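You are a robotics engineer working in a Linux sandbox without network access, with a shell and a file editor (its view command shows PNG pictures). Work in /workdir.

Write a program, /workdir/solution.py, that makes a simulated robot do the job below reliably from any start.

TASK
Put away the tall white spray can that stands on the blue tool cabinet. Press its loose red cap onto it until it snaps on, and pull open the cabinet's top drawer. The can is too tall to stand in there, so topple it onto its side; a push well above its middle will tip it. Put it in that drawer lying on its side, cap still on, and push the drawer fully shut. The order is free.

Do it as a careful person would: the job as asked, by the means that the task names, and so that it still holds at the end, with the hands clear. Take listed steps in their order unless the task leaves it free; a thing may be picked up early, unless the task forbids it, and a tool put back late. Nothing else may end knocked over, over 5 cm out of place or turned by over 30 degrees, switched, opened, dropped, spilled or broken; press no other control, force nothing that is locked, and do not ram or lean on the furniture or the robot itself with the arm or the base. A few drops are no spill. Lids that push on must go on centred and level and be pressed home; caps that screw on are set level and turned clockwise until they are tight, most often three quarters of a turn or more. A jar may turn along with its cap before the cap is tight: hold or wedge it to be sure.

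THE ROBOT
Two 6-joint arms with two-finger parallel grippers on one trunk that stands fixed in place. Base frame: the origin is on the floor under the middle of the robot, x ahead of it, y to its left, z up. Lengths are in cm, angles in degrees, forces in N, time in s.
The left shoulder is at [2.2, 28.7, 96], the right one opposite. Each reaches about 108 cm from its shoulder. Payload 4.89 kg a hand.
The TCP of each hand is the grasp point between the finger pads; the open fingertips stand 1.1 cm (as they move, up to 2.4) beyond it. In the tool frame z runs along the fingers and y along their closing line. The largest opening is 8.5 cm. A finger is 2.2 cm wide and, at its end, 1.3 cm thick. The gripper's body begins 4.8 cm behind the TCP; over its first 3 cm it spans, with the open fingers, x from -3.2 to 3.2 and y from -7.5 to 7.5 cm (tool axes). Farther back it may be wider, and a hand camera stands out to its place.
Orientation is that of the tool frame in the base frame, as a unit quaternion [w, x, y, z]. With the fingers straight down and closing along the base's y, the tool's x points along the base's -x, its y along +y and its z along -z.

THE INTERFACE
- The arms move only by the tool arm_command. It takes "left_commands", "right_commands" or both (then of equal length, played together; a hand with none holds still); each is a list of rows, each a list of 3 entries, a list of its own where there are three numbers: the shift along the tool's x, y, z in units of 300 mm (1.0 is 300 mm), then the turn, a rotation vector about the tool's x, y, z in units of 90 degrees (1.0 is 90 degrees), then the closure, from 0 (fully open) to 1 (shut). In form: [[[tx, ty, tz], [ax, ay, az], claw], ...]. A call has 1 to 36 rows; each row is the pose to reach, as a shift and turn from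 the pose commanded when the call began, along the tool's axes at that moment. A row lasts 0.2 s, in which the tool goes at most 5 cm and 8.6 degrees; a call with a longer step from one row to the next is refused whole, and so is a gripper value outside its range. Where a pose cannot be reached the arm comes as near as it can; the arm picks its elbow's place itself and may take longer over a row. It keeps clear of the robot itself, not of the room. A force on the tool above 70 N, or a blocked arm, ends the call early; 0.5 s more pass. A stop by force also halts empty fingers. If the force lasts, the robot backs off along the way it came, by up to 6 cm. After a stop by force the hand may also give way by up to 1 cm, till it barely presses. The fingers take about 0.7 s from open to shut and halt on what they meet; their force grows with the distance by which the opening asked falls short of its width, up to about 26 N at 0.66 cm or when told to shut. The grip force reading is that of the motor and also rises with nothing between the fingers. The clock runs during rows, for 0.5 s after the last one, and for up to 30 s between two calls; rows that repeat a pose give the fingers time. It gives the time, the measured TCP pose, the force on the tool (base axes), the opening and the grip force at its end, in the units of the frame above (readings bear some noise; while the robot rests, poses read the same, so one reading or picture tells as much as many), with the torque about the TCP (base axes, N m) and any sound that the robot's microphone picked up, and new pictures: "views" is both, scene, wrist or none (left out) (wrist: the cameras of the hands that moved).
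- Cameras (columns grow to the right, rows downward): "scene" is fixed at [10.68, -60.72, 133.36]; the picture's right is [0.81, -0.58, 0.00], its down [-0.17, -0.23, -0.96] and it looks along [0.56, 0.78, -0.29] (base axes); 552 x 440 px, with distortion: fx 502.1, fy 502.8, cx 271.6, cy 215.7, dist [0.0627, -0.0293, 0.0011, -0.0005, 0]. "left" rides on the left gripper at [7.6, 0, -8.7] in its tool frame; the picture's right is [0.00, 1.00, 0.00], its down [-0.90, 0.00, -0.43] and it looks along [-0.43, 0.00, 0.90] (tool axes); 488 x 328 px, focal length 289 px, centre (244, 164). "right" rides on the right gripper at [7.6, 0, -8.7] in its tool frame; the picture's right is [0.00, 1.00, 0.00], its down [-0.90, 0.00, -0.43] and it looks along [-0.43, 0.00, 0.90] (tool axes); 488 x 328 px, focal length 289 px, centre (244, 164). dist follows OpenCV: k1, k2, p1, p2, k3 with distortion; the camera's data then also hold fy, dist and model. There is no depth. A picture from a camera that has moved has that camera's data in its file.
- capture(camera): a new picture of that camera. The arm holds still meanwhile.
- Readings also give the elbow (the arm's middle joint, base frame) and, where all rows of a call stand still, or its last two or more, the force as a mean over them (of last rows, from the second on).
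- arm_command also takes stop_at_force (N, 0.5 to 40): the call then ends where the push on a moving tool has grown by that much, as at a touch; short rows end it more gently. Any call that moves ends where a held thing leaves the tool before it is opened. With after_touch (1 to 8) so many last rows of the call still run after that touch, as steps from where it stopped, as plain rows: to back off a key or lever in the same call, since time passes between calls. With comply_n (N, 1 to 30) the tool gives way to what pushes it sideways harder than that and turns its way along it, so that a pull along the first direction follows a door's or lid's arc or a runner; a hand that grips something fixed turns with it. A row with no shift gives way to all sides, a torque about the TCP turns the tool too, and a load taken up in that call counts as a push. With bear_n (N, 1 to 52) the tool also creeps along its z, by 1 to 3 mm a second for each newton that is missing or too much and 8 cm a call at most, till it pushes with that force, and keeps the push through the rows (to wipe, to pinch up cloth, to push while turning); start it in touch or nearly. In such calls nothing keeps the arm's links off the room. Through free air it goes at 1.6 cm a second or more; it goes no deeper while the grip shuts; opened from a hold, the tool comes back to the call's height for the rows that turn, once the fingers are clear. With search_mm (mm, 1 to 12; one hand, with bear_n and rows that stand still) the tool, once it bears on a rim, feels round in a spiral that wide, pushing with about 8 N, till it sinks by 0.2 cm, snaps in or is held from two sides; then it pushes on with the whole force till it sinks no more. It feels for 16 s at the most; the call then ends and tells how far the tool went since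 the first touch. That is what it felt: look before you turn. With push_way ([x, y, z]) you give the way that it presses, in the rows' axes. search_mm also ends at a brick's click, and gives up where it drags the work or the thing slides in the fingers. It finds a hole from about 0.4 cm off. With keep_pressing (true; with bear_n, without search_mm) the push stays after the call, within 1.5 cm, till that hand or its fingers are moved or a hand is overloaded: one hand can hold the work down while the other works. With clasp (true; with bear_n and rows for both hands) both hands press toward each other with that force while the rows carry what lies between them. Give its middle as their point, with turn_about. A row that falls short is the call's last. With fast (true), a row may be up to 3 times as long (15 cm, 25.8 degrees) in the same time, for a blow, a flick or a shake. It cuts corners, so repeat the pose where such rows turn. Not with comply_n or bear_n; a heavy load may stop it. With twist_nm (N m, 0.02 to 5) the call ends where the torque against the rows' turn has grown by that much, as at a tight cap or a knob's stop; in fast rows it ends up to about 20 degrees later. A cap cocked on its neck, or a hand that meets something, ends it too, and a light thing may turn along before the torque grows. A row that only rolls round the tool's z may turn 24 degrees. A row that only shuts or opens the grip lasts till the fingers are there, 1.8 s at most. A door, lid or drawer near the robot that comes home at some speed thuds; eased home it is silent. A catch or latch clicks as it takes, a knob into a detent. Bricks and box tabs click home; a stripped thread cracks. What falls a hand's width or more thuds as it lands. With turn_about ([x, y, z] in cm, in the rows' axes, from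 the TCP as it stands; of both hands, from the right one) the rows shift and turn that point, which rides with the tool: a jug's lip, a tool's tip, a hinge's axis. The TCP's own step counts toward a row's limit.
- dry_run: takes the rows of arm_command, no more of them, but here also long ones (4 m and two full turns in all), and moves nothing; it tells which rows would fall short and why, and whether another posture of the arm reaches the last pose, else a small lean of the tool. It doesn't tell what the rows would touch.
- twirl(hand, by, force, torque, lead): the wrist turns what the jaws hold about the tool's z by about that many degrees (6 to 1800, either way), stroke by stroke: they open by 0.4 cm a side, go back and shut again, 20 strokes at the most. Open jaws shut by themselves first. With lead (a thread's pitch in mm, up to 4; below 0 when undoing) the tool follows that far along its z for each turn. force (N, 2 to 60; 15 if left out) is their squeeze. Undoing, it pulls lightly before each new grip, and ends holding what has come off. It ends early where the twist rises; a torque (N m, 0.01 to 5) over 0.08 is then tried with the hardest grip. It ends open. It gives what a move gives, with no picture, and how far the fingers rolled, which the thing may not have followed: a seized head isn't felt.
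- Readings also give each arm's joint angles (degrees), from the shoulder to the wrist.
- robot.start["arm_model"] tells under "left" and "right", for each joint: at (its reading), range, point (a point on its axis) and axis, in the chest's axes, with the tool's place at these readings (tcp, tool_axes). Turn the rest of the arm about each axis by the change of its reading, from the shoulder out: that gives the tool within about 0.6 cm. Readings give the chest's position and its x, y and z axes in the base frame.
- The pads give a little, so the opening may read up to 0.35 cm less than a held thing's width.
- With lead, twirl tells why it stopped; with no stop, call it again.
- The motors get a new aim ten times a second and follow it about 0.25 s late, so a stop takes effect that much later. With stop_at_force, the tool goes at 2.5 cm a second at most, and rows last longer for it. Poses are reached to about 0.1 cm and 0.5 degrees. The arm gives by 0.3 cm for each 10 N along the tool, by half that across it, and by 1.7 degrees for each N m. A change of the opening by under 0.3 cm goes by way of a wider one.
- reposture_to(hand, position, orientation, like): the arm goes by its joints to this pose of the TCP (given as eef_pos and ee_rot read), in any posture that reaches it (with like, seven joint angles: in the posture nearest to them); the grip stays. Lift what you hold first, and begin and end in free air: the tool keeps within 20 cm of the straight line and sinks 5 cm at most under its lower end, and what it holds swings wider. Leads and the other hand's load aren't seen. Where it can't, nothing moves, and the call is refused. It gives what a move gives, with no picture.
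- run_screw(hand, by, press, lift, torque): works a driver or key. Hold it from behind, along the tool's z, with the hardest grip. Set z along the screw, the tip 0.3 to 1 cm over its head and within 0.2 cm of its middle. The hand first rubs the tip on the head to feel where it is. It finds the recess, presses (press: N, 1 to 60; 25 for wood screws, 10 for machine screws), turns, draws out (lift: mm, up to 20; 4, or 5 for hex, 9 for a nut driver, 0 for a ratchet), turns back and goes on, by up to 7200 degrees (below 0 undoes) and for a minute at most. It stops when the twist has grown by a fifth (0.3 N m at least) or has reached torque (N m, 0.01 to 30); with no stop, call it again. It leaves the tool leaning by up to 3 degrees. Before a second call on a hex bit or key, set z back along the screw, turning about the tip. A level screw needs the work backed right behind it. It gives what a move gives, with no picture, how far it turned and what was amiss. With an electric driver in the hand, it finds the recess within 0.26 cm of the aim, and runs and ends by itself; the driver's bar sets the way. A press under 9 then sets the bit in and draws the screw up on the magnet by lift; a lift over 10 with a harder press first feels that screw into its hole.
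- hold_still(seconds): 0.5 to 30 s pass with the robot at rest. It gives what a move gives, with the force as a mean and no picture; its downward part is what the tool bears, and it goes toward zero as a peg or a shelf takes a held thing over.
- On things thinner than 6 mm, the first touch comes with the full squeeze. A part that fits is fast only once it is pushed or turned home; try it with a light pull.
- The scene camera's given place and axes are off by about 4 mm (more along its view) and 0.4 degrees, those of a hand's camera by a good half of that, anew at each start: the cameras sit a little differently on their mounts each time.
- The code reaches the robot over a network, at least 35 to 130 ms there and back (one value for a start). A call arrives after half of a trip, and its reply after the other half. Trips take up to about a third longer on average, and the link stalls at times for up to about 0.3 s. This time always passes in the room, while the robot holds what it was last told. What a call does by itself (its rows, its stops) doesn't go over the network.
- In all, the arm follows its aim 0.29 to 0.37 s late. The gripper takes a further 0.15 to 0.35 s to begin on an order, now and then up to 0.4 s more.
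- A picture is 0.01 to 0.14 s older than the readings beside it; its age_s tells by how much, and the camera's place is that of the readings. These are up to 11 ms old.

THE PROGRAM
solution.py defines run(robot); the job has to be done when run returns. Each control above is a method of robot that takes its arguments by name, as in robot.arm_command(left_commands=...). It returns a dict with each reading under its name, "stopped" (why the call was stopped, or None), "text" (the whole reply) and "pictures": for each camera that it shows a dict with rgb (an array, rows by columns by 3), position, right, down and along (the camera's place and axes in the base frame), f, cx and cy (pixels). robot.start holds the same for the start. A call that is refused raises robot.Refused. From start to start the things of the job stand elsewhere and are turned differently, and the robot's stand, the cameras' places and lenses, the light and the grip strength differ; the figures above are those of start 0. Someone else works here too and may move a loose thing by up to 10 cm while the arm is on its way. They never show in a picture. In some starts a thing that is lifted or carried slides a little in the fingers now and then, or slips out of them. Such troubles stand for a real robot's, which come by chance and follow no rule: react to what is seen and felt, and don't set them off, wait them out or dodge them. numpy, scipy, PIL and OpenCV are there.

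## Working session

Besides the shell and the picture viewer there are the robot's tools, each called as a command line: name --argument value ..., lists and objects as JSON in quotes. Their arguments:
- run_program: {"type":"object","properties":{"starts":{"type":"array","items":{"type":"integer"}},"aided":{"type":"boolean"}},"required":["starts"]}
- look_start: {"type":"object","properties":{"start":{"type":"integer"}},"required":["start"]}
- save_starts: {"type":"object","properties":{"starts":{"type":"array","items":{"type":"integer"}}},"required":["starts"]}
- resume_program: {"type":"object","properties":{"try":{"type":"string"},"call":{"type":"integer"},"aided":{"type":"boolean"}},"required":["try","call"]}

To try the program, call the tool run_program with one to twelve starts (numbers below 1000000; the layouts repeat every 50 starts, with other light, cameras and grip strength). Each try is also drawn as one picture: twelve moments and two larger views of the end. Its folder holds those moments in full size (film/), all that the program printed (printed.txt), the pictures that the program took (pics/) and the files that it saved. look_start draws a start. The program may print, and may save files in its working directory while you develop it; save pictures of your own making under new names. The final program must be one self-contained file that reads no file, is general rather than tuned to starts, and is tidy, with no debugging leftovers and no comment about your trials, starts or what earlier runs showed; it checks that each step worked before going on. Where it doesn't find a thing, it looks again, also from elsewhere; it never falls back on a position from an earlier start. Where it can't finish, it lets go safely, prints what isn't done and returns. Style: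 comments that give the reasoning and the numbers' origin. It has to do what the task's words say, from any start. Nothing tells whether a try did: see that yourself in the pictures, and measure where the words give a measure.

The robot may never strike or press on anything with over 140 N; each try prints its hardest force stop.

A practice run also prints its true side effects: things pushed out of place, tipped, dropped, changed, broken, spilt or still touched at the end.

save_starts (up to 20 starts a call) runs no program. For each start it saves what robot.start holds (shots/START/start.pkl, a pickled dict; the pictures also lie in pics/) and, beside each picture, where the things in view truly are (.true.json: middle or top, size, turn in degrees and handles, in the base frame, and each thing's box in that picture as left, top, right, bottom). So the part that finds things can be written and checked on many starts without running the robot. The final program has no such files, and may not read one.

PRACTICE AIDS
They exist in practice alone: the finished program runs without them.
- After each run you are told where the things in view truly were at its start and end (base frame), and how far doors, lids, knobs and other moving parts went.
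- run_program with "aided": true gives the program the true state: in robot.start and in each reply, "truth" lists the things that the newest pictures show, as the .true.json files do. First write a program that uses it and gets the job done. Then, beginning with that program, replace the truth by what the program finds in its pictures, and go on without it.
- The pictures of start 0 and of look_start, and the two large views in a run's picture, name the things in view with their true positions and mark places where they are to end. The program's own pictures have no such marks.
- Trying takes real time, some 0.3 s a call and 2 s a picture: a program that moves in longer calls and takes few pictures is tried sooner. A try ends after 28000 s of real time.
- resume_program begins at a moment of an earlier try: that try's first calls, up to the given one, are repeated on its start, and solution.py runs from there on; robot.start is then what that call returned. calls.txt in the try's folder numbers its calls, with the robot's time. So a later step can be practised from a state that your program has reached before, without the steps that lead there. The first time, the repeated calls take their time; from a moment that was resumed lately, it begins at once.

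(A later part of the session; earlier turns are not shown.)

```bash
cd /workdir; cat src/p3_arm.py src/p4_plan.py
```

```text
# ---------------------------------------------------------------------------- the arms

# Link lengths, from the joints' points in robot.start["arm_model"].
UPPER_ARM, FOREARM, WRIST_SIDE, WRIST_LINK, HAND_LENGTH = 42.5, 39.2, 13.4, 10.0, 24.2
# The joints' ranges less about 6 degrees; the elbow also keeps off the stretched-out pose.
JOINT_LOW = np.array([-164, -89, 16, -60, -164, -169])
JOINT_HIGH = np.array([164, 106, 158, 267, 164, 169])
OPEN = 8.5
CAMERA = np.array([7.6, 0.0, -8.7])     # in the tool frame; it looks 25 degrees past the fingers
ARM_BALLS = 16          # the first so many balls of an arm's model are its links, not its hand


def hand_balls(opening):
    """Balls (x, y, z, radius) in the tool frame that cover the gripper and its camera."""
    tip, inner = tip_reach(opening), opening / 2
    finger = [(0, inner + 0.65, tip - 1.0, 1.25), (0, inner + 0.65, tip - 2.7, 1.3),
              (0, inner + 1.2, tip - 4.8, 1.9), (0, 3.2 + inner / 2.5, -6.5, 2.7),
              (0, 3.8, -9.5, 2.9)]
    body = [(0, 0, -8.5, 3.7), (0, 0, -12.5, 4.3), (0, 0, -17.5, 4.4),
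            (8.2, 0, -9.8, 2.4), (5.0, 0, -11.0, 2.0), (-4.6, 0, -10.0, 2.8)]
    return np.array(finger + [(x, -y, z, r) for x, y, z, r in finger] + body, float)


class Arm:
    """One arm: its geometry, its readings and the calls that move it."""

    def __init__(self, robot, hand, sounds):
        self.robot, self.hand = robot, hand
        self.sounds = sounds        # all that the robot has heard, in order
        self.mirror = np.array([1.0, 1.0 if hand == "left" else -1.0, 1.0])
        self.base = (np.array(robot.start["arm_model"][hand]["point"][0])
                     + robot.start["chest position"])
        self.reading = robot.start
        self.aim = self.pose        # the pose commanded last, from which the rows count
        self.width = OPEN           # the opening commanded last
        self.load = None            # the Thing in the fingers, in the tool frame
        self.source = None          # the pose at which that was picked up
        self.home = None            # joints at which the arm waits and looks

    # Geometry. The formulas are those of the left arm; the right is its mirror image.

    def solve(self, tcp, tool, flipped=False):
        """The six joint angles for poses (any leading shape), and which are within range."""
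        ahead = tool[..., 2] * self.mirror
        wrist = (tcp - self.base) * self.mirror - HAND_LENGTH * ahead
        spread = np.maximum(np.hypot(wrist[..., 0], wrist[..., 1]), WRIST_SIDE)
        swing = np.degrees(np.arctan2(wrist[..., 1], wrist[..., 0]) + np.arcsin(WRIST_SIDE / spread))
        radial, outward = heading(swing), heading(swing + 90)
        sign = -1 if flipped else 1
        bend = sign * np.arccos(np.clip(-(ahead * outward).sum(axis=-1), -1, 1))
        link = sign * unit(np.cross(ahead, outward))
        end = wrist - WRIST_LINK * link
        out, up = (end * radial).sum(axis=-1), end[..., 2]
        cosine = np.clip((out ** 2 + up ** 2 - UPPER_ARM ** 2 - FOREARM ** 2)
                         / (2 * UPPER_ARM * FOREARM), -1, 1)
        elbow = np.arccos(cosine)
        lift = np.arctan2(out, up) - np.arctan2(FOREARM * np.sin(elbow), UPPER_ARM + FOREARM * cosine)
        pitch = lift + elbow - np.arctan2(-link[..., 2], (link * radial).sum(axis=-1))
        across = tool[..., 0] * self.mirror
        roll = np.arctan2((np.cross(link, across) * ahead).sum(axis=-1), -(link * across).sum(axis=-1))
        joints = np.degrees(np.stack([-np.radians(swing), lift, elbow, pitch, bend, roll], axis=-1))
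        joints[..., 3] = (joints[..., 3] + 76) % 360 - 76
        # The wrist is singular where its bend is 0.
        usable = ((joints > JOINT_LOW) & (joints < JOINT_HIGH)).all(axis=-1) & (abs(joints[..., 4]) > 25)
        return joints, usable

    def chain(self, joints):
        """For rows of joint angles: TCPs, tool axes and the centres of the links' balls."""
        _, lift, elbow, pitch, bend, roll = np.radians(joints).T[..., None]
        radial, outward = heading(-joints[:, 0]), heading(90 - joints[:, 0])
        knee = UPPER_ARM * (np.sin(lift) * radial + np.cos(lift) * UP)
        end = knee + FOREARM * (np.sin(lift + elbow) * radial + np.cos(lift + elbow) * UP)
        link = np.cos(lift + elbow - pitch) * radial - np.sin(lift + elbow - pitch) * UP
        ahead = np.sin(bend) * np.cross(outward, link) - np.cos(bend) * outward
        across = (np.sin(roll) * np.cross(ahead, link) - np.cos(roll) * link) * self.mirror
        side = -WRIST_SIDE * outward
        wrist = end + side + WRIST_LINK * link
        centres = ([0 * knee] + [side + k * knee for k in (0, 0.25, 0.5, 0.75, 1)]
                   + [knee + k * (end - knee) for k in (0, 0.2, 0.4, 0.6, 0.8, 1)]
                   + [end + side / 2, end + side - 2 * link, wrist - 2 * ahead, wrist + 2 * ahead])
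        tcp = (wrist + HAND_LENGTH * ahead) * self.mirror + self.base
        ahead = ahead * self.mirror
        tool = np.stack([across, np.cross(ahead, across), ahead], axis=-1)
        return tcp, tool, np.stack(centres, axis=1) * self.mirror + self.base

    def balls(self, joints, opening, load=None):
        """Centres and radii of balls that cover the arm, its hand and what that holds."""
        tcp, tool, centres = self.chain(joints)
        radii = [8.0, 7.5, 6.5, 6.5, 6.5, 7.0, 7.0, 5.5, 5.0, 5.0, 5.0, 6.0, 5.0, 5.5, 5.5, 5.0]
        hand = hand_balls(opening)
        if load is not None:
            # Balls 0.5 cm wider than the thing reach nearly to the edges of its ends.
            heights = np.linspace(2.3, load.shape.length - 2.3, int(load.shape.length // 3))
            hand = np.vstack([hand] + [[*load.at(h), RADIUS + 0.5] for h in heights])
        riding = tcp[:, None] + np.einsum("nij,kj->nki", tool, hand[:, :3])
        return np.concatenate([centres, riding], axis=1), np.r_[radii, hand[:, 3]]

    # Readings.

    def call(self, control, **arguments):
        reply = getattr(self.robot, control)(**arguments)
        for line in reply["text"].splitlines():
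            if line.startswith("heard:"):
                self.sounds += line[6:].replace(",", " ").split()
        return reply

    @property
    def pose(self):
        w, x, y, z = self.reading[self.hand + "_ee_rot"]
        return (np.array(self.reading[self.hand + "_eef_pos"], float),
                Rotation.from_quat([x, y, z, w]).as_matrix())

    @property
    def flipped(self):
        return self.reading[self.hand + "_joint angles"][5] < 0

    @property
    def joints(self):
        return self.solve(*self.aim, self.flipped)[0]

    @property
    def opening(self):
        return self.reading[self.hand + "_opening"]

    def held(self):
        """The load in the base frame."""
        tcp, tool = self.pose
        return Thing(self.load.shape, tcp + tool @ self.load.foot, tool @ self.load.axis)

    def note_load(self, thing):
        tcp, tool = self.pose
        self.load = Thing(thing.shape, (thing.foot - tcp) @ tool, thing.axis @ tool)

    def look(self):
        picture = self.call("capture", camera=self.hand)["pictures"][self.hand]
        return View(picture, *self.pose, self.opening)

    def weigh(self):
        """The mean downward force on the tool."""
        self.reading = self.call("hold_still", seconds=1.5)
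        return -self.reading[self.hand + "_contact_force"][2]

    # Motion.

    def move(self, poses, step=4.5, touch=None):
        """Go straight from pose to pose, `step` cm a row.

        With `touch` the move ends where the push has grown by that force, and the result
        tells whether it did. Any other early end is a Setback.
        """
        rows, (tcp, tool) = [], self.aim
        for next_tcp, next_tool in poses:
            spin = Rotation.from_matrix(tool.T @ next_tool).as_rotvec()
            count = max(1, math.ceil(max(np.linalg.norm(next_tcp - tcp) / step,
                                         np.degrees(np.linalg.norm(spin)) / 8.3)))
            rows += [(tcp + k * (next_tcp - tcp), tool @ Rotation.from_rotvec(k * spin).as_matrix())
                     for k in np.arange(1, count + 1) / count]
            tcp, tool = next_tcp, next_tool
        for first in range(0, len(rows), 36):
            if self.send(rows[first:first + 36], touch):
                return True
        return False

    def commands(self, rows):
        tcp, tool = self.aim
        return {self.hand + "_commands": [
            [((p - tcp) @ tool / 30).tolist(),
             (Rotation.from_matrix(tool.T @ axes).as_rotvec(degrees=True) / 90).tolist(),
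             1 - self.width / OPEN] for p, axes in rows]}

    def can_follow(self, rows):
        """Ask the robot, which knows its own body better than the balls do."""
        sample = rows[::-1][::math.ceil(len(rows) / 36)][::-1]
        return "fall short" not in self.call("dry_run", **self.commands(sample))["text"]

    def send(self, rows, touch):
        options = {"stop_at_force": touch} if touch else {}
        self.reading = self.call("arm_command", **self.commands(rows), **options)
        stopped = self.reading["stopped"]
        miss = np.linalg.norm(self.pose[0] - rows[-1][0])
        twist = np.degrees(Rotation.from_matrix(self.pose[1].T @ rows[-1][1]).magnitude())
        # After a stop the commanded pose is where the tool got to. In free air, counting on
        # from the reading also takes out whatever small errors have gathered.
        free = np.linalg.norm(self.reading[self.hand + "_contact_force"]) < 6
        astray = (free and (miss > 0.4 or twist > 1.2)) or miss > 2.0 or twist > 5
        self.aim = self.pose if stopped or astray else rows[-1]
        if self.load is not None and self.opening < CAP_HEIGHT - 0.6:
            self.load = None
            raise Setback("the load has slipped out of the fingers")
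        if stopped and not (touch and "as much as was asked" in stopped):
            raise Setback(f"the {self.hand} arm stopped: {stopped}")
        if not stopped and (miss > 2.0 or twist > 5):
            raise Setback(f"the {self.hand} arm fell short of its pose")
        return bool(stopped)

    def shift(self, vector, step=4.5, touch=None):
        return self.move([(self.aim[0] + vector, self.aim[1])], step, touch)

    def jaws(self, width):
        self.width = width
        self.move([self.aim])

    def reposture(self, joints):
        """Go by the joints, which alone can take the wrist through its singular pose."""
        tcp, tool, _ = self.chain(joints[None])
        x, y, z, w = Rotation.from_matrix(tool[0]).as_quat().tolist()
        self.reading = self.call("reposture_to", hand=self.hand, position=tcp[0].tolist(),
                                 orientation=[w, x, y, z], like=np.insert(joints, 2, 0.0).tolist())
        self.aim = self.pose
        if self.reading["stopped"] or np.abs(self.joints - joints).max() > 10:
            raise Setback(f"the {self.hand} arm did not reach its other posture")


# ---------------------------------------------------------------------------- planning

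ENOUGH = 0.8            # the least clearance that is accepted: twice the cameras' error
AMPLE = 4.0             # more clearance than this earns nothing
STAND_OFF = 9.0         # the hand looks from this far behind a grip, its tips clear of the thing
FAR = 500.0


def furniture(cabinet):
    """The cabinet as boxes (u from, u to, v from, v to, z from, z to)."""
    half, back, face = MAT_HALF + RIM_WIDTH, MAT_DEPTH + RIM_WIDTH, FRONT_U - cabinet.drawn
    return np.array([
        (FRONT_U, back, -half, half, 0, MAT_Z),
        (FRONT_U, 0, -half, half, 0, RIM_Z), (MAT_DEPTH, back, -half, half, 0, RIM_Z),
        (0, back, -half, -MAT_HALF, 0, RIM_Z), (0, back, MAT_HALF, half, 0, RIM_Z),
        (LIP_U, 0, -half, half, 0, DRAWER_Z - 1.8),                     # the lower handles
        (LIP_U - cabinet.drawn, face, -half, half, LIP_Z - LIP_HEIGHT / 2, DRAWER_TOP),
        (face, face + 2.0, -half, half, DRAWER_Z - 1.6, DRAWER_TOP),    # the drawer's front
        (face, 0, -half, half, DRAWER_Z - 1.6, DRAWER_Z),
        (face, 0, -half, -DRAWER_HALF, DRAWER_Z, DRAWER_TOP),
        (face, 0, DRAWER_HALF, half, DRAWER_Z, DRAWER_TOP)])


# The arms keep near the cabinet: a wall stands behind it, another 48 cm to its left and a
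# shelf 35 cm to its right. These boxes, in the cabinet's frame, leave 2 cm or more to spare.
SURROUNDINGS = np.array([(47, FAR, -FAR, FAR, 0, FAR), (-FAR, FAR, 78, FAR, 0, FAR),
                         (-3, FAR, -FAR, -67, 0, FAR)])
# The robot's trunk, in the base frame: the platform on which the arms stand, and its mast.
TRUNK = np.array([(-15, 16, -62, 62, 0, 80), (-14, -5, -3, 3, 0, FAR)])


def drawer_middle(cabinet):
    """Where a lying can is midway between the drawer's front panel and the cabinet's face."""
    return cabinet.place(FRONT_U + 1.0 - cabinet.drawn / 2, 0, DRAWER_Z + RADIUS)


def boxes_gap(points, boxes):
    points = points[..., None, :]
    return box_gap(np.maximum(boxes[:, ::2] - points, points - boxes[:, 1::2])).min(axis=-1)


def balls_gap(centres, radii, other_centres, other_radii):
    spans = np.linalg.norm(centres[:, :, None] - other_centres[:, None], axis=-1)
    return (spans - radii[:, None] - other_radii).min(axis=(1, 2))


@dataclass
class Carry:
    """A way to move a thing: the tool's poses where it takes it and where it leaves it."""
    score: float
    arm: Arm
    pick: tuple
    place: tuple


class Planner:
    """What is known of the scene, and the search for poses and paths that keep clear of it."""

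    def __init__(self, arms):
        self.arms = arms
        self.cabinet = None
        self.things = []

    def clearance(self, arm, joints, opening, ignore=(), load=None, cabinet=None):
        """For rows of joint angles: the room between the arm and everything else."""
        centres, radii = arm.balls(joints, opening, load)
        other = next(a for a in self.arms if a is not arm)
        other_centres, other_radii = other.balls(other.joints[None], OPEN)
        hand = slice(ARM_BALLS, None)
        # The balls overstate the robot's own parts, hence the allowance for those.
        gaps = [balls_gap(centres[:, 3:], radii[3:], other_centres, other_radii) + 1.0,
                balls_gap(centres[:, hand], radii[hand], centres[:, :11], radii[:11]) + 2.5,
                (boxes_gap(centres[:, 6:], TRUNK) - radii[6:]).min(axis=1) + 1.0]
        cabinet = cabinet or self.cabinet
        if cabinet:
            local = cabinet.local(centres[:, 3:])
            # The furniture stays put and is known to 0.3 cm, so room to it counts double.
            gaps.append(2 * (boxes_gap(local, furniture(cabinet)) - radii[3:]).min(axis=1))
            gaps.append((boxes_gap(local, SURROUNDINGS) - radii[3:]).min(axis=1))
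        gaps += [(thing.distance(centres[:, 8:]) - radii[8:]).min(axis=1)
                 for thing in self.things if thing not in ignore]
        return np.min(gaps, axis=0)

    def rate(self, arm, stages, opening, ignore=(), load=None, flipped=False, cabinet=None):
        """Score candidates, given as stages of (TCPs, tools); -inf where one is unusable."""
        solved = [arm.solve(tcps, tools, flipped) for tcps, tools in stages]
        joints = np.array([j for j, _ in solved])
        usable = np.all([ok for _, ok in solved], axis=0)
        usable &= np.ptp(joints, axis=0).max(axis=1) < 120      # no joint passes its end
        room = np.where(usable, AMPLE, -np.inf)
        for stage in joints:
            left = room >= ENOUGH
            if left.any():
                gaps = self.clearance(arm, stage[left], opening, ignore, load, cabinet)
                room[left] = np.minimum(room[left], gaps)
        stretch = np.maximum(35 - joints[..., 2].min(axis=0), 0) / 20
        return np.where(room >= ENOUGH, room - stretch - abs(joints[0, :, 5]) / 400, -np.inf)

    def free_ground(self, points, ignore):
        """From points on the mat or the drawer's floor to its edge or the nearest other thing."""
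        u, v, z = np.moveaxis(self.cabinet.local(points), -1, 0)
        gaps = list(np.where(z > DRAWER_TOP, [u, MAT_DEPTH - u, MAT_HALF - abs(v)],
                             [FRONT_U - u, u - FRONT_U - 2 + self.cabinet.drawn, DRAWER_HALF - abs(v)]))
        gaps += [thing.distance(points + 2 * UP) for thing in self.things if thing not in ignore]
        return np.min(gaps, axis=0)

    def rate_grips(self, arm, thing, grips):
        """Score grips, each a (TCP, tool, cost), with the way in and the first lift."""
        tcps, tools, costs = (np.array(column) for column in zip(*grips))
        backs = [(tcps - k * STAND_OFF * tools[..., 2], tools) for k in (0, 0.5, 1)]
        return self.rate(arm, backs + [(tcps + 2.5 * UP, tools)], OPEN, [thing]) - costs

    def best_grip(self, thing, grips, arms):
        """The score, arm and pose of the best of the grips."""
        best = (-np.inf, None, None)
        for arm in arms:
            scores = self.rate_grips(arm, thing, grips)
            if scores.max() > best[0]:
                best = (scores.max(), arm, grips[scores.argmax()][:2])
        return best

    def carry(self, thing, grips, spots, costs, ignore=(), rise=4.0, pitched=False):
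        """The best Carry of the thing to one of the spots, or None.

        A spot is where the thing's middle shall be; the hand comes down on it from `rise`
        above. With `pitched` the hand also turns by a right angle about its closing line,
        from slanting one way to slanting the other.
        """
        turns = np.arange(-180.0, 180, 15)
        spins = np.array([turn(UP, angle) for angle in turns])
        best = None
        for arm in self.arms:
            picks, tried = self.rate_grips(arm, thing, grips), set()
            for g in np.argsort(-picks):
                if picks[g] == -np.inf or (best and picks[g] <= best.score):
                    break
                tcp, tool, grip_cost = grips[g]
                # Grips that differ only by their yaw leave the same places open.
                kind = tuple(np.round(np.r_[tool[2], thing.axis @ tool], 2))
                if kind in tried:
                    continue
                tried.add(kind)
                pitch = turn(tool[:, 1], -math.copysign(90, tool[2, 0])) if pitched else np.eye(3)
                motions = np.tile(spins @ pitch, (len(spots), 1, 1))
                ends = np.repeat(spots, len(spins), axis=0) + motions @ (tcp - thing.middle)
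                axes = motions @ tool
                load = Thing(thing.shape, (thing.foot - tcp) @ tool, thing.axis @ tool)
                away = [(ends - k * STAND_OFF * axes[..., 2], axes) for k in (0, 0.5, 1)]
                places = np.minimum(
                    self.rate(arm, away, OPEN, [thing, *ignore]),
                    self.rate(arm, [(ends + k * UP, axes) for k in (2.5, rise)], 2 * RADIUS,
                              [thing, *ignore], load))
                places -= np.repeat(costs, len(spins)) + np.tile(abs(turns), len(spots)) / 300
                # What is laid down shall lie along the cabinet's front: so the can has room in
                # the drawer, and lands flat should it slip as it crosses the edge.
                places -= 2 * abs(motions @ thing.axis @ self.cabinet.axes[:, 0])
                p = places.argmax()
                score = min(picks[g], places[p] - grip_cost)
                if score > (best.score if best else -np.inf):
                    best = Carry(score, arm, (tcp, tool), (ends[p], axes[p]))
        return best

    def push(self, can, foot):
        """The best way to topple the can if it stood at the foot: (score, arm, way, tool).

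        The can needs a free lane to fall in and a place where it can be picked up again.
        """
        yaws = np.arange(-180.0, 180, 10)
        ways = heading(yaws)
        # It turns about its far edge, so its top lands a radius and a length away. The
        # lane widens by 8 degrees a side for a crooked fall.
        lengths = np.linspace(5.0, CAN_HEIGHT + 1.0, 6)
        lanes = self.free_ground(foot + lengths[:, None, None] * ways, [can])
        lanes = (lanes - RADIUS - 0.14 * lengths[:, None]).min(axis=0)
        yaws, ways, lanes = yaws[lanes > 0.5], ways[lanes > 0.5], lanes[lanes > 0.5]
        best = (-np.inf, None, None, None)
        if len(yaws) == 0:
            return best
        # The foot skids back a little, which leaves the grip 9 cm along the lane.
        grips = foot + 9.0 * ways + (RADIUS - 0.3) * UP
        regrip = np.full(len(yaws), -np.inf)
        for arm, about, tilt in product(self.arms, (0, 180), (0, 15, -15)):
            tools = np.array([tool_axes(yaw + about, tilt) for yaw in yaws])
            stages = [(grips - k * STAND_OFF * tools[..., 2], tools) for k in (0, 1)]
            regrip = np.maximum(regrip, self.rate(arm, stages, OPEN, [can]) - abs(tilt) / 30)
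        for arm, (about, tilt) in product(self.arms, ((0, 0), (0, 15), (0, 30), (180, 0), (180, -15))):
            tools = np.array([tool_axes(yaw + about, tilt) for yaw in yaws])
            above, start, end = push_poses(foot, ways, tools)
            stages = [(p, tools) for p in (start, (start + end) / 2, end, end + 3 * UP)]
            scores = np.minimum(self.rate(arm, stages, PUSH_WIDTH, [can]),
                                self.rate(arm, [(above, tools)], OPEN, [can]))
            scores = np.min([scores, regrip, lanes], axis=0) - abs(tilt) / 100 - about / 600
            k = scores.argmax()
            if scores[k] > best[0]:
                best = (scores[k], arm, ways[k], tools[k])
        return best

    def viewpoint(self, arms, target, wanted):
        """An arm and its pose for a look at the target, about the wanted angle off plumb."""
        yaw = self.cabinet.yaw
        choices = list(product(range(-60, 61, 20), (8, 18, 28, 38, 48), (46, 40, 34)))
        tools = np.array([tool_axes(yaw + about, slant - 20) for about, slant, _ in choices])
        eyes = np.array([target - distance * tool_axes(yaw + about, slant)[:, 2]
                         for about, slant, distance in choices])
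        tcps = eyes - tools @ CAMERA
        costs = np.array([abs(about) / 40 + abs(slant - wanted) / 15 - distance / 10
                          for about, slant, distance in choices])
        # The fingers stay above the can's height, wherever that may stand.
        costs[tcps[:, 2] < MAT_Z + CAN_HEIGHT + 4] = np.inf
        for arm in arms:
            scores = self.rate(arm, [(tcps, tools)], OPEN) - costs
            if scores.max() > -np.inf:
                return arm, (tcps[scores.argmax()], tools[scores.argmax()])
        return None, None

    def at_height(self, arm, joints, height):
        """Joints for the same tool axes at the height, nearer the base if out of reach."""
        (tcp,), (tool,), _ = arm.chain(joints[None])
        inward = unit((arm.base - tcp) * [1, 1, 0])
        spots = tcp + np.array([0, 3, 6, 10, 15])[:, None] * inward + (height - tcp[2]) * UP
        found, usable = arm.solve(spots, np.tile(tool, (5, 1, 1)), joints[4] < 0)
        usable &= abs(found - joints).max(axis=1) < 120
        return found[usable.argmax()] if usable.any() else joints

    def exits(self, arm, joints, opening):
        """The joints themselves and, in a tight place, those of a step to its roomiest side."""
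        if self.clearance(arm, joints[None], opening, load=arm.load)[0] > AMPLE / 2:
            return [joints]
        (tcp,), (tool,), _ = arm.chain(joints[None])
        ways = heading(np.arange(0.0, 360, 20))
        steps, usable = arm.solve(tcp + 5 * ways, np.tile(tool, (len(ways), 1, 1)), joints[4] < 0)
        room = sum(self.clearance(arm, joints + k * (steps - joints), opening, load=arm.load)
                   for k in (0.3, 0.6, 1))
        usable &= abs(steps - joints).max(axis=1) < 60
        return [joints, steps[np.where(usable, room, -np.inf).argmax()]] if usable.any() else [joints]

    def routes(self, arm, start, goal, opening):
        """Up, across and down at several heights; a load may also go part of the way low."""
        for out, into in product(self.exits(arm, start, opening), self.exits(arm, goal, opening)):
            yield [start, out, into, goal]
            heights = arm.chain(np.array([out, into]))[0][:, 2]
            shares = (0,) if arm.load is None else (0, 0.4, 0.65)
            for share, extra in product(shares, (0, 2, 5, 9, 14, 20, 28)):
                low = self.at_height(arm, out + share * (into - out), heights[0])
                up, down = (self.at_height(arm, j, heights.max() + extra) for j in (low, into))
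                middles = [[up, down], [up], [down]]
                if arm.home is not None and arm.load is None and not arm.flipped:
                    middles.append([up, arm.home, down])
                for middle in middles:
                    yield [start, out, low, *middle, into, goal]

    def detours(self, arm, start, goal):
        """Routes through random postures, for when an elbow has to get round something."""
        height = arm.chain(np.array([start, goal]))[0][:, 2].max() + 5
        up, down = (self.at_height(arm, joints, height) for joints in (start, goal))
        for offset in np.random.default_rng(0).normal(size=(120, 6)) * [15, 10, 10, 10, 8, 0]:
            via = np.clip((up + down) / 2 + offset, JOINT_LOW, JOINT_HIGH)
            yield [start, via, goal]
            yield [start, up, via, down, goal]

    def path(self, arm, goal):
        """Rows of poses from where the arm is to the goal's joints, clear of the scene.

        An empty hand keeps well away from everything, since things may have been moved. A
        load stays low, where a slip does the least harm.
        """
        start, loaded = arm.joints, arm.load is not None
        wanted, step, opening = (2.5, 3.5, 2 * RADIUS) if loaded else (2 * AMPLE, 4.4, arm.width)
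        ends = self.clearance(arm, np.array([start, goal]), opening, load=arm.load)
        least = min(ENOUGH, ends.min() - 0.3)
        for routes in (self.routes(arm, start, goal, opening), self.detours(arm, start, goal)):
            clear = {}
            for route in routes:
                joints = spaced(arm, route, step)
                room = self.clearance(arm, joints, opening, load=arm.load)
                if room.min() >= least:
                    fall = np.maximum(arm.chain(joints)[0][:, 2] - MAT_Z - 5, 0) if loaded else 0
                    cost = (2 * np.maximum(wanted - room, 0) ** 2 + 0.15 * fall + 1).sum()
                    clear[round(cost, 2)] = joints
            for cost in sorted(clear)[:8]:
                rows = list(zip(*arm.chain(clear[cost])[:2]))
                if arm.can_follow(rows):
                    return rows
        raise Setback(f"no clear path for the {arm.hand} arm")


def spaced(arm, route, step):
    """Joints along a route, a row of at most `step` cm and 8 degrees apart."""
    rows, fine = [], np.linspace(0, 1, 25)
    for start, end in zip(route, route[1:]):
        if abs(end - start).max() < 0.1:
            continue
        tcps, tools, _ = arm.chain(start + fine[:, None] * (end - start))
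        cosines = (np.einsum("nij,nij->n", tools[1:], tools[:-1]) - 1) / 2
        turns = np.degrees(np.arccos(np.clip(cosines, -1, 1))) / (1.8 * step)
        effort = np.r_[0, np.cumsum(np.maximum(np.linalg.norm(np.diff(tcps, axis=0), axis=1) / step, turns))]
        marks = np.linspace(0, effort[-1], math.ceil(effort[-1]) + 1)[1:]
        rows += list(start + np.interp(marks, effort, fine)[:, None] * (end - start))
    return np.array(rows or [route[-1]])


# The can is pushed with the fingers a little apart: their two edges cradle it like a V and
# keep it from veering. They touch it 6 cm above its middle, where it tips and does not slide.
PUSH_WIDTH = 2.5
PUSH_HEIGHT = 14.8


def push_poses(foot, way, tool):
    """The TCP for the last look, at the start of the push and at its end."""
    front = tip_reach(PUSH_WIDTH) * tool[..., 2] + 1.1 * way       # 1.1: half a finger's width
    contact = foot + PUSH_HEIGHT * UP - (RADIUS - 0.25) * way - front
    start = contact - 2.0 * way
    # At that height the can reaches its tipping lean after 6.5 cm.
    return start + 6.0 * UP, start, contact + 8.5 * way
```

```bash
cd /workdir; cat src/p5_job.py
```

```text
# ---------------------------------------------------------------------------- the job

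YAWS = np.arange(-180, 180, 15)
TILTS = (0, 15, 25, 35, 42)
HANDLE_WIDTH = 5.5      # opening on the way to the handle: 1.5 cm to spare above and below
LEAST_DRAWN = 21.0      # the open hand is 15 cm wide and the drawer's front 2 cm thick
HOVER = NOZZLE - SEAT + 1.5     # so far over its seat the cap clears the nozzle by 1.5 cm


def upright_grips(thing):
    """Grips on a standing thing. A slight tilt is best: the camera then sees beneath it.

    The cap is held so that it reaches below the fingertips; the can as deep as the palm
    allows, which begins 4.8 cm behind the TCP.
    """
    tcp = thing.at({CAP: 3.0, BARE: NOZZLE - 4.2, CAPPED: CAN_HEIGHT - 2.2}[thing.shape])
    return [(tcp, tool_axes(yaw, tilt), abs(tilt - 15) / 50) for yaw, tilt in product(YAWS, TILTS)]


def lying_grips(thing):
    """Grips across a lying can at its balance point; a lean is only for reach or room."""
    tcp = thing.at(BALANCE) - 0.3 * UP
    return [(tcp, turn(thing.axis, lean) @ tool_axes(yaw_of(thing.axis) + about, tilt),
             (abs(tilt) + 2 * abs(lean)) / 40)
            for about, tilt, lean in product((0, 180), (0, 10, -10, 20, -20), (0, 12, -12))]


def slanting_grips(thing):
    """Grips from which a quarter turn of the hand brings the thing's top upward."""
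    slants = (45, 35, 55, 25)
    if thing.lying:
        tools = [tool_axes(yaw_of(thing.axis) + about, sign * slant)
                 for (about, sign), slant in product(((180, 1), (0, -1)), slants)]
    else:
        tools = [tool_axes(yaw, sign * slant) for yaw, sign, slant in product(YAWS, (1, -1), slants)]
    # A little short of the cap's middle, the fingertips clear the mat before and after.
    centre = thing.middle if thing.shape is CAP else thing.at(NOZZLE - 5.0)
    return [(centre - 0.6 * tool[:, 2], tool, abs(tool[2, 2] + 0.7)) for tool in tools]


def lowest_edge(tool):
    """From the TCP to the lowest edge of the shut fingertips, which are 2.2 cm wide."""
    return tip_reach(0) * tool[..., 2] + 1.1 * ramp(-tool[..., 2:, 0], 0, 0.1) * tool[..., 0]


class Job:
    def __init__(self, robot):
        self.robot = robot
        self.sounds = []
        self.arms = [Arm(robot, hand, self.sounds) for hand in HANDS]
        self.plan = Planner(self.arms)
        self.can = self.cap = None
        self.glimpses = []      # close views that did not show what was expected
        self.stowed = self.shut = False

    @property
    def cabinet(self):
        return self.plan.cabinet

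    @property
    def snapped(self):
        """The cap snaps as it goes on and pops as it comes off."""
        return [sound for sound in self.sounds if sound in ("snap", "pop")][-1:] == ["snap"]

    # Getting about.

    def travel(self, arm, pose):
        joints, usable = arm.solve(*pose, arm.flipped)
        if not usable:
            raise Setback(f"a pose is out of the {arm.hand} arm's reach")
        arm.move(self.plan.path(arm, joints))
        if np.linalg.norm(arm.pose[0] - pose[0]) > 0.4:
            arm.move([pose])

    def go_home(self, arm):
        if arm.flipped:
            self.flip_wrist(arm, arm.home)
        arm.width = OPEN
        if abs(arm.joints - arm.home).max() > 2:
            arm.move(self.plan.path(arm, arm.home))

    def flip_wrist(self, arm, goal):
        """Change between the usual wrist posture and the flipped one, on the way to the goal.

        A level hand at the handle needs the flipped one: in the usual one the forearm would
        dip onto the robot's platform. The change is made high up in front of the cabinet.
        """
        options = []
        for x, y, z, yaw, roll in product((30, 38), (8, 16), (122, 130), (0, 25), (90, -90)):
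            spot = np.array([x, y, z]) * arm.mirror
            level, usable = arm.solve(spot, tool_axes(-yaw * arm.mirror[1], 90) @ turn(UP, roll), True)
            flipped_end = arm.joints if arm.flipped else goal
            if usable and level[5] * flipped_end[5] > 0:
                sweep = np.linspace(arm.home, level, 20)
                room = min(self.plan.clearance(arm, sweep, OPEN).min(), 3 * AMPLE)
                options.append((room - abs(level - flipped_end).max() / 50, room, level))
        for _, room, level in sorted(options, key=lambda option: -option[0])[:5]:
            if room < ENOUGH:
                continue
            try:
                if arm.flipped:
                    arm.move(self.plan.path(arm, level))
                arm.reposture(arm.home if arm.flipped else level)
                return
            except self.robot.Refused:
                continue
        raise Setback(f"the {arm.hand} wrist cannot change its posture")

    # Looking.

    def locate_cabinet(self):
        """Look ahead with both hands, from above the height of anything on the cabinet."""
        views = []
        for yaw, tilt in ((0, 14), (0, 0), (25, 20), (-25, 20)):
            for arm in self.arms:
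                self.travel(arm, (np.array([46.0, 16.0, 136.0]) * arm.mirror, tool_axes(yaw, tilt)))
            views += [arm.look() for arm in self.arms]
            self.plan.cabinet = find_cabinet(views)
            if self.cabinet:
                break
        else:
            raise Setback("the cabinet was not found")
        self.recognise(views, [])
        # Each arm waits as far to its side as the room allows, looking at the mat.
        for arm in self.arms:
            spots = np.array([(38, y, 137.0) for y in (30, 26, 22, 18)]) * arm.mirror
            centre = self.cabinet.place(MAT_DEPTH / 2, 6 * arm.mirror[1], MAT_Z)
            tools = np.array([tool_axes(yaw_of(centre - spot), 22) for spot in spots])
            joints, _ = arm.solve(spots, tools)
            room = self.plan.clearance(arm, joints, OPEN)
            arm.home = joints[np.minimum(room, AMPLE).argmax()]

    def recognise(self, on_top, into_drawer):
        """Find the can, the cap if it is loose, the dish and the bottle; tell if all are there."""
        cabinet, found = self.cabinet, []

        def take(finder, places):
            thing = max((finder([view.without(found) for view in views], spots)
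                         for views, spots in places if views), key=lambda fit: fit.score)
            if thing.score < SURE:
                return None
            found.append(thing)
            return thing

        places = [(on_top, mat_spots(cabinet, 1.3)), (into_drawer, drawer_spots(cabinet, 1.3))]
        self.can = take(find_can, places)
        capped = self.can is not None and self.can.shape is CAPPED
        self.cap = None if capped else take(find_cap, places)
        for shape in (DISH, BOTTLE):
            if not take(lambda views, spots: search(views, shape, spots), places[:1]):
                # A bystander that is hidden just now is kept where it was seen last.
                found += [old for old in self.plan.things if old.shape is shape]
        self.plan.things = found
        return len(found) == (3 if capped else 4)

    def survey(self):
        """Look over the mat from both homes, and from other places if something is missing."""
        for arm in self.arms:
            self.go_home(arm)
        on_top, into_drawer = [arm.look() for arm in self.arms] + self.glimpses, []
        self.glimpses = []
        if self.recognise(on_top, into_drawer):
            return
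        cabinet = self.cabinet
        for v, arm in ((-12, self.arms[0]), (12, self.arms[1])):
            targets = [(on_top, cabinet.place(MAT_DEPTH / 2, v, MAT_Z), 0)]
            if cabinet.drawn > 5:
                # First straight down; then at a slant, which sees under the cabinet's top.
                targets.insert(0, (into_drawer, drawer_middle(cabinet), 50 * len(into_drawer)))
            for views, target, slant in targets:
                _, pose = self.plan.viewpoint([arm], target, slant)
                if pose is not None:
                    self.travel(arm, pose)
                    views.append(arm.look())
                    self.go_home(arm)
                    if self.recognise(on_top, into_drawer):
                        return

    def check_drawer(self, arm):
        """Look down on the drawer, with this arm if it can, and measure how far it is out."""
        viewer, pose = self.plan.viewpoint([arm, *self.arms], drawer_middle(self.cabinet), 0)
        if pose is None:
            raise Setback("there is no place from which to look into the drawer")
        if viewer is not arm:
            self.go_home(arm)
        viewer.width = OPEN
        self.travel(viewer, pose)
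        view = viewer.look()
        drawn = measure_drawer(view, self.cabinet)
        if drawn is not None and abs(drawn - self.cabinet.drawn) > 1.0:
            self.cabinet.drawn = max(drawn, 0.0)
        return view

    def look_again(self, arm, thing):
        """Refit the thing from close by; someone may have moved it meanwhile."""
        view = arm.look()
        found = find_again(view, thing, self.plan.things)
        if found is None:
            self.glimpses = [view]
            raise Setback("a thing is not as it was seen")
        return found

    # Handling.

    def aim_at(self, arm, thing, pose):
        """Go before the planned grip and correct it by a last look: the thing, the pose."""
        tcp, tool = pose
        self.travel(arm, (tcp - STAND_OFF * tool[:, 2], tool))
        found = self.look_again(arm, thing)
        spin = turn(UP, yaw_of(found.axis) - yaw_of(thing.axis)) if thing.lying else np.eye(3)
        return found, (found.middle + spin @ (tcp - thing.middle), spin @ tool)

    def grip(self, arm, pose):
        tcp, tool = pose
        arm.width = OPEN
        arm.move([(tcp - STAND_OFF * tool[:, 2], tool)] * 2)
        if arm.move([pose], 1.0, touch=6):
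            raise Setback("the fingers met something on the way to their grip")
        arm.jaws(0.0)
        if abs(arm.opening - 2 * RADIUS) > 0.6:
            raise Setback(f"the grip is {arm.opening:.1f} cm wide, not {2 * RADIUS:.1f}")

    def pick(self, arm, thing, pose):
        """Take the thing and lift it just clear of the mat's rim."""
        found, pose = self.aim_at(arm, thing, pose)
        self.grip(arm, pose)
        # The closing jaws have centred the thing between them.
        tcp, tool = arm.pose
        found.foot = found.foot - tool[:, 1] * ((found.middle - tcp) @ tool[:, 1])
        arm.note_load(found)
        arm.source = arm.aim
        self.plan.things.remove(thing)
        arm.shift(2.5 * UP, 1.5)

    def set_down(self, arm, pose):
        """Bring the load over the pose, lower it till it touches, let go and back out."""
        tcp, tool = pose
        self.travel(arm, (tcp + 2.5 * UP, tool))
        if not arm.shift(-4.5 * UP, 0.4, touch=4):
            raise Setback("nothing took the load where it was to be set down")
        self.plan.things.append(arm.held())
        self.release(arm)

    def release(self, arm):
        arm.load = None
        arm.jaws(OPEN)
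        arm.shift(-STAND_OFF * arm.aim[1][:, 2], 2.5)

    def carry(self, thing, carry):
        self.pick(carry.arm, thing, carry.pick)
        self.set_down(carry.arm, carry.place)

    def roomy_spots(self, thing):
        """Places on the mat for the thing, with costs: roomy, near an arm and near by."""
        spots = mat_spots(self.cabinet, 3.0, 8.0)
        room = np.minimum(self.plan.free_ground(spots, [thing]), 13)
        reach = np.min([np.linalg.norm(spots - arm.base, axis=1) for arm in self.arms], axis=0)
        costs = ((13 - room) / 3 + np.maximum(reach - 68, 0) / 6
                 + np.linalg.norm(spots - thing.spot, axis=1) / 30)
        best = np.argsort(costs)[:8]
        return spots[best], costs[best] - costs.min()

    def move_over(self, thing, spots, costs):
        """Stand an upright thing on one of the spots."""
        carry = self.plan.carry(thing, upright_grips(thing), spots + thing.shape.length / 2 * UP, costs)
        if carry is None:
            raise Setback("there is no way to move a thing to a better place")
        self.carry(thing, carry)
        print(f"The {thing.shape.name} is moved to a place with more room.")

    def turn_up(self, thing):
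        """Stand a lying thing up, or lay an upside-down cap on its side to begin with."""
        spots, costs = self.roomy_spots(thing)
        height = thing.shape.length / 2 if thing.lying else RADIUS
        carry = self.plan.carry(thing, slanting_grips(thing), spots + height * UP, costs, pitched=True)
        if carry is not None:
            self.carry(thing, carry)
            print(f"The {thing.shape.name} is turned a quarter towards upright.")
        elif thing.lying:
            self.roll_clear(thing)
        else:
            raise Setback("the upside-down cap cannot be gripped")

    def roll_clear(self, thing):
        """Roll a lying thing away from what keeps the fingers from it, by stroking its top."""
        side = np.cross(thing.axis, UP)
        way = max((side, -side), key=lambda w: self.plan.free_ground(thing.spot + 5 * w, [thing]))
        tools = np.array([tool_axes(yaw_of(thing.axis) + about, tilt)
                          for tilt, about in product((0, 15, -15), (0, 180))])
        # It rolls half as far as the fingers go, and so stays under their 2.6 cm of tip.
        tcps = thing.at(min(BALANCE, thing.shape.length / 2)) + RADIUS * UP - 0.8 * way - lowest_edge(tools)
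        for arm in self.arms:
            stages = [(tcps + offset, tools) for offset in (0, 4 * way, 6 * UP)]
            scores = self.plan.rate(arm, stages, 0.0, [thing]) - np.arange(6) / 4
            if scores.max() > -np.inf:
                break
        else:
            raise Setback(f"the lying {thing.shape.name} cannot be reached")
        tcp, tool = tcps[scores.argmax()], tools[scores.argmax()]
        self.travel(arm, (tcp + 7 * UP, tool))
        tcp = tcp + self.look_again(arm, thing).middle - thing.middle
        arm.jaws(0.0)
        arm.move([(tcp + 2 * UP, tool)], 2.0)
        if arm.shift(-3 * UP, 0.3, touch=3):
            tcp = arm.aim[0] - 0.15 * UP        # which presses with about 5 N
            arm.move([(tcp, tool), (tcp + 3.6 * way, tool), (tcp + 5 * way + 2 * UP, tool)], 1.2)
        arm.shift(6 * UP)
        print(f"The {thing.shape.name} is rolled clear.")

    # The steps.

    def open_drawer(self):
        """Pinch the handle from above and below with a level hand, and pull."""
        cabinet, options = self.cabinet, []
        outward = -cabinet.axes[:, 0]
        choices = list(product((-10, 0, 10), range(-40, 41, 10), (90, -90)))
        tools = np.array([tool_axes(cabinet.yaw + yaw, 90) @ turn(UP, roll) for _, yaw, roll in choices])
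        # With the TCP at the lip the tips stay 0.7 cm short of the drawer's face.
        tcps = cabinet.place(LIP_U - 0.1 - cabinet.drawn, np.array([c[0] for c in choices]), LIP_Z)
        costs = np.array([abs(v) / 20 + abs(yaw) / 30 for v, yaw, _ in choices])
        shut = Cabinet(cabinet.origin, cabinet.yaw)
        for arm, drawn in product(self.arms, (26, 24, 22)):
            pull = drawn - cabinet.drawn
            stages = [(tcps + k * outward, tools) for k in (5, pull / 2 + 5, pull, pull + 4)]
            stages.append((tcps + (pull + 4) * outward + 10 * UP, tools))
            scores = self.plan.rate(arm, stages, HANDLE_WIDTH, flipped=True, cabinet=shut) - costs
            options.append((scores.max() + drawn / 4, arm, pull, scores.argmax()))
        score, arm, pull, k = max(options, key=lambda option: option[0])
        if score == -np.inf:
            raise Setback("neither hand can reach the drawer's handle")
        tcp, tool = tcps[k], tools[k]
        self.flip_wrist(arm, arm.solve(tcp, tool, True)[0])
        arm.width = HANDLE_WIDTH
        self.travel(arm, (tcp + 5 * outward, tool))
        try:
            if arm.move([(tcp, tool)], 1.0, touch=8):
                raise Setback("the fingers met something at the handle")
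            arm.jaws(0.0)
            if abs(arm.opening - LIP_HEIGHT) > 0.6:
                raise Setback("the handle is not between the fingers")
            # The catch yields at 10 N; more than 30 would be forcing it.
            stuck = arm.shift(pull * outward, 1.0, touch=30)
            cabinet.drawn += (arm.pose[0] - tcp) @ outward
            if stuck or abs(arm.opening - LIP_HEIGHT) > 0.6:
                raise Setback("the drawer did not follow the pull")
        finally:
            arm.jaws(HANDLE_WIDTH)
            arm.shift(4 * outward, 2.0)
        self.go_home(arm)
        self.check_drawer(arm)
        print(f"The drawer is open by {cabinet.drawn:.0f} cm.")

    def seat_cap(self):
        """Set the cap lightly on the can and let go, so that it settles level and centred."""
        cap, can = self.cap, self.can
        carry = self.plan.carry(cap, upright_grips(cap), can.at(SEAT + CAP_HEIGHT / 2)[None],
                                np.zeros(1), [can], HOVER)
        if carry is None or carry.score < 0.5:
            # Whichever of the two is the harder to grip where it stands is moved.
            thing = min((can, cap), key=lambda t: self.plan.best_grip(t, upright_grips(t), self.arms)[0])
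            self.move_over(thing, *self.roomy_spots(thing))
            return
        arm, (tcp, tool) = carry.arm, carry.place
        self.pick(arm, cap, carry.pick)
        self.travel(arm, (tcp + HOVER * UP, tool))
        view = arm.look()
        cap = fit_held(view, arm.held(), arm.pose[1])
        if cap.score < SURE:
            raise Setback("the cap is not seen in the fingers")
        arm.note_load(cap)
        found = find_again(view.without([cap]), can, self.plan.things)
        if found is None:
            raise Setback("the can is not where it was seen")
        seated = found.at(SEAT) - tool @ arm.load.foot
        arm.move([(seated + HOVER * UP, tool)], 1.5)
        if not arm.move([(seated - 1.5 * UP, tool)], 0.3, touch=4):
            raise Setback("the cap did not meet the can")
        if arm.pose[0][2] > seated[2] + 2.0:
            arm.move([(seated + HOVER * UP, tool)], 1.5)
            raise Setback("the cap does not go down over the can's nozzle")
        self.release(arm)
        self.can = Thing(CAPPED, found.foot, UP)
        self.plan.things[self.plan.things.index(can)] = self.can
        self.press_cap([arm])

    def press_cap(self, arms):
        """Press on the middle of the seated cap with the shut fingertips until it snaps."""
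        _, arm, pose = self.plan.best_grip(self.can, upright_grips(self.can), arms)
        if arm is None:
            raise Setback("the cap on the can cannot be reached")
        can, pose = self.aim_at(arm, self.can, pose)
        tool = pose[1]
        tcp = can.at(CAN_HEIGHT) - lowest_edge(tool)
        arm.jaws(0.0)
        arm.move([(tcp + 2 * UP, tool)], 1.5)
        for force in (22, 35):      # it snaps at about 15 N
            arm.move([(tcp - 2 * UP, tool)], 0.3, touch=force)
            if self.snapped:
                break
        arm.move([(tcp + 4 * UP, tool)], 1.5)
        if not self.snapped:
            # No sound: a light pull tells, since the can weighs 2.7 N and the cap next to
            # nothing. It also frees a cocked cap, which is then set down afresh.
            self.grip(arm, pose)
            arm.shift(1.5 * UP, 0.5)
            if arm.weigh() > 1.5:
                self.sounds.append("snap")
            arm.shift(-3 * UP, 0.3, touch=4)
            self.release(arm)
        if not self.snapped:
            raise Setback("the cap did not snap on")
        print("The cap is snapped on.")

    def topple(self):
        can = self.can
        score, arm, way, tool = self.plan.push(can, can.foot)
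        if score < 2.0:
            spots = mat_spots(self.cabinet, 4.0, 6.0)
            spots = spots[self.plan.free_ground(spots, [can]) > RADIUS + 2.5]
            spans = np.linalg.norm(spots - can.foot, axis=1)
            better = []
            for i in np.argsort(spans):
                gain = self.plan.push(can, spots[i])[0]
                if gain > max(score + 1.0, 0.5):
                    better.append((spans[i] / 40 + AMPLE - gain, i))
                if sum(cost < 2.0 for cost, _ in better) >= 3:
                    break
            if better:
                costs, picked = zip(*sorted(better)[:4])
                self.move_over(can, spots[list(picked)], np.array(costs))
                return
        if arm is None:
            raise Setback("there is no room to topple the can")
        self.travel(arm, (push_poses(can.foot, way, tool)[0], tool))
        above, start, end = push_poses(self.look_again(arm, can).foot, way, tool)
        arm.width = PUSH_WIDTH
        arm.move([(above, tool)] * 4)       # the fingers close before they go down
        blocked = arm.move([(start, tool)], 1.0, touch=5) or arm.move([(end, tool)], 0.5, touch=8)
        if blocked:
            raise Setback("the push met more resistance than the can offers")
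        self.plan.things.remove(can)
        arm.shift(3 * UP)
        print("The can is pushed over.")

    def stow(self):
        cabinet, can = self.cabinet, self.can
        across = np.array([0, -6, 6, -12, 12])
        spots = drawer_middle(cabinet) + across[:, None] * cabinet.axes[:, 1]
        costs = abs(across) / 40 + np.linalg.norm(spots - can.middle, axis=1) / 40
        carry = self.plan.carry(can, lying_grips(can), spots, costs, rise=14.0)
        if carry is None:
            self.roll_clear(can)
            return
        self.carry(can, carry)
        can = find_can([self.check_drawer(carry.arm)], drawer_spots(cabinet, 1.3))
        self.stowed = can.shape is CAPPED and can.lying and can.score > SURE and self.snapped
        if not self.stowed:
            raise Setback("the can is not seen lying in the drawer with its cap on")
        print("The can lies in the drawer with its cap on.")

    def shut_drawer(self):
        """Push on the handle with the shut fingers until the drawer stands against its stop."""
        cabinet, options = self.cabinet, []
        inward = cabinet.axes[:, 0]
        choices = list(product((-12, -6, 0, 6, 12), (10, 20, 30)))
        tools = np.array([tool_axes(cabinet.yaw, tilt) for _, tilt in choices])
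        # The fingertips' leading edge meets the middle of the lip.
        edges = tip_reach(0) * tools[..., 2] - 1.1 * tools[..., 0]
        ends = cabinet.place(LIP_U, np.array([v for v, _ in choices]), LIP_Z - 0.2) - edges
        starts = ends - (cabinet.drawn + 3.0) * inward
        costs = np.array([abs(v) / 20 + tilt / 40 for v, tilt in choices])
        shut = Cabinet(cabinet.origin, cabinet.yaw)
        for arm in self.arms:
            stages = [(p, tools) for p in (starts + 8 * UP, starts, (starts + ends) / 2, ends - 3 * inward)]
            scores = self.plan.rate(arm, stages, 0.0, cabinet=shut) - costs
            options.append((scores.max(), arm, scores.argmax()))
        score, arm, k = max(options, key=lambda option: option[0])
        if score == -np.inf:
            raise Setback("neither hand can push the drawer")
        arm.width = 0.0
        self.travel(arm, (starts[k] + 8 * UP, tools[k]))
        if arm.move([(starts[k], tools[k])], 1.0, touch=6):
            raise Setback("the fingers met something in front of the drawer")
        # The drawer runs at under 4 N and draws itself in over the last 1.5 cm.
        touched = arm.move([(ends[k] + 1.5 * inward, tools[k])], 1.0, touch=12)
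        cabinet.drawn = max((ends[k] - arm.pose[0]) @ inward, 0.0)
        arm.shift(-4 * inward, 2.0)
        arm.shift(8 * UP)
        self.check_drawer(arm)
        self.shut = touched and cabinet.drawn < 1.0
        if not self.shut:
            self.stowed = False
            raise Setback(f"the drawer still stands out by {cabinet.drawn:.1f} cm")
        print("The drawer is shut.")

    def next_step(self):
        """Look at how things stand and do what is next.

        The drawer is opened first: it then catches whatever falls over the cabinet's front.
        """
        if self.cabinet is None:
            self.locate_cabinet()
        for arm in self.arms:
            self.go_home(arm)
        if self.stowed:
            return self.shut_drawer()
        if self.cabinet.drawn < LEAST_DRAWN:
            return self.open_drawer()
        self.survey()
        can, cap = self.can, self.cap
        if can is None:
            raise Setback("the can is not found")
        if can.shape is BARE:
            if cap is None:
                raise Setback("the cap is not found")
            self.sounds.clear()
        if can.upright and can.in_drawer:
            self.move_over(can, *self.roomy_spots(can))
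        elif can.shape is CAPPED and can.lying:
            self.stowed = can.in_drawer
            if not self.stowed:
                self.stow()
        elif can.shape is CAPPED and self.snapped:
            self.topple()
        elif can.shape is CAPPED:
            self.press_cap(self.arms)
        elif can.lying:
            self.turn_up(can)
        elif not cap.upright:
            self.turn_up(cap)
        else:
            self.seat_cap()

    def let_go(self, arm):
        """After a setback: put a load back where it came from, and back the hand out."""
        if arm.load is not None:
            try:
                self.set_down(arm, arm.source)
            except (Setback, self.robot.Refused):
                if arm.load is not None:
                    # Straight down, then, onto whatever is there.
                    arm.shift((DRAWER_Z + 2.5 - arm.aim[0][2]) * UP, 0.5, touch=4)
                    self.release(arm)
        elif arm.pose[0][2] < MAT_Z + CAN_HEIGHT and not arm.flipped:
            if arm.width == 0.0 and arm.opening > 1.0:
                arm.jaws(OPEN)
            arm.shift(-5 * arm.aim[1][:, 2], 2.0)

    def attempt(self, action, *arguments):
        """Tell whether the action went without a setback."""
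        try:
            action(*arguments)
        except (Setback, self.robot.Refused) as trouble:
            print("Setback:", trouble)
            return False
        return True

    def left_to_do(self):
        steps = (("snapping the cap on", self.snapped or self.stowed),
                 ("laying the can in the drawer", self.stowed), ("shutting the drawer", self.shut))
        return [step for step, done in steps if not done]


def run(robot):
    job = Job(robot)
    setbacks = 0
    # Without mishaps the job takes five to seven steps; a dropped thing adds a few each time.
    for _ in range(40):
        if not job.attempt(job.next_step):
            setbacks += 1
            for arm in job.arms:
                job.attempt(job.let_go, arm)
        if job.shut or setbacks >= 6:
            break
    for arm in job.arms:
        if arm.home is not None:
            job.attempt(job.go_home, arm)
    undone = job.left_to_do()
    print("Not done: " + ", ".join(undone) + "." if undone else "The can is put away.")
```

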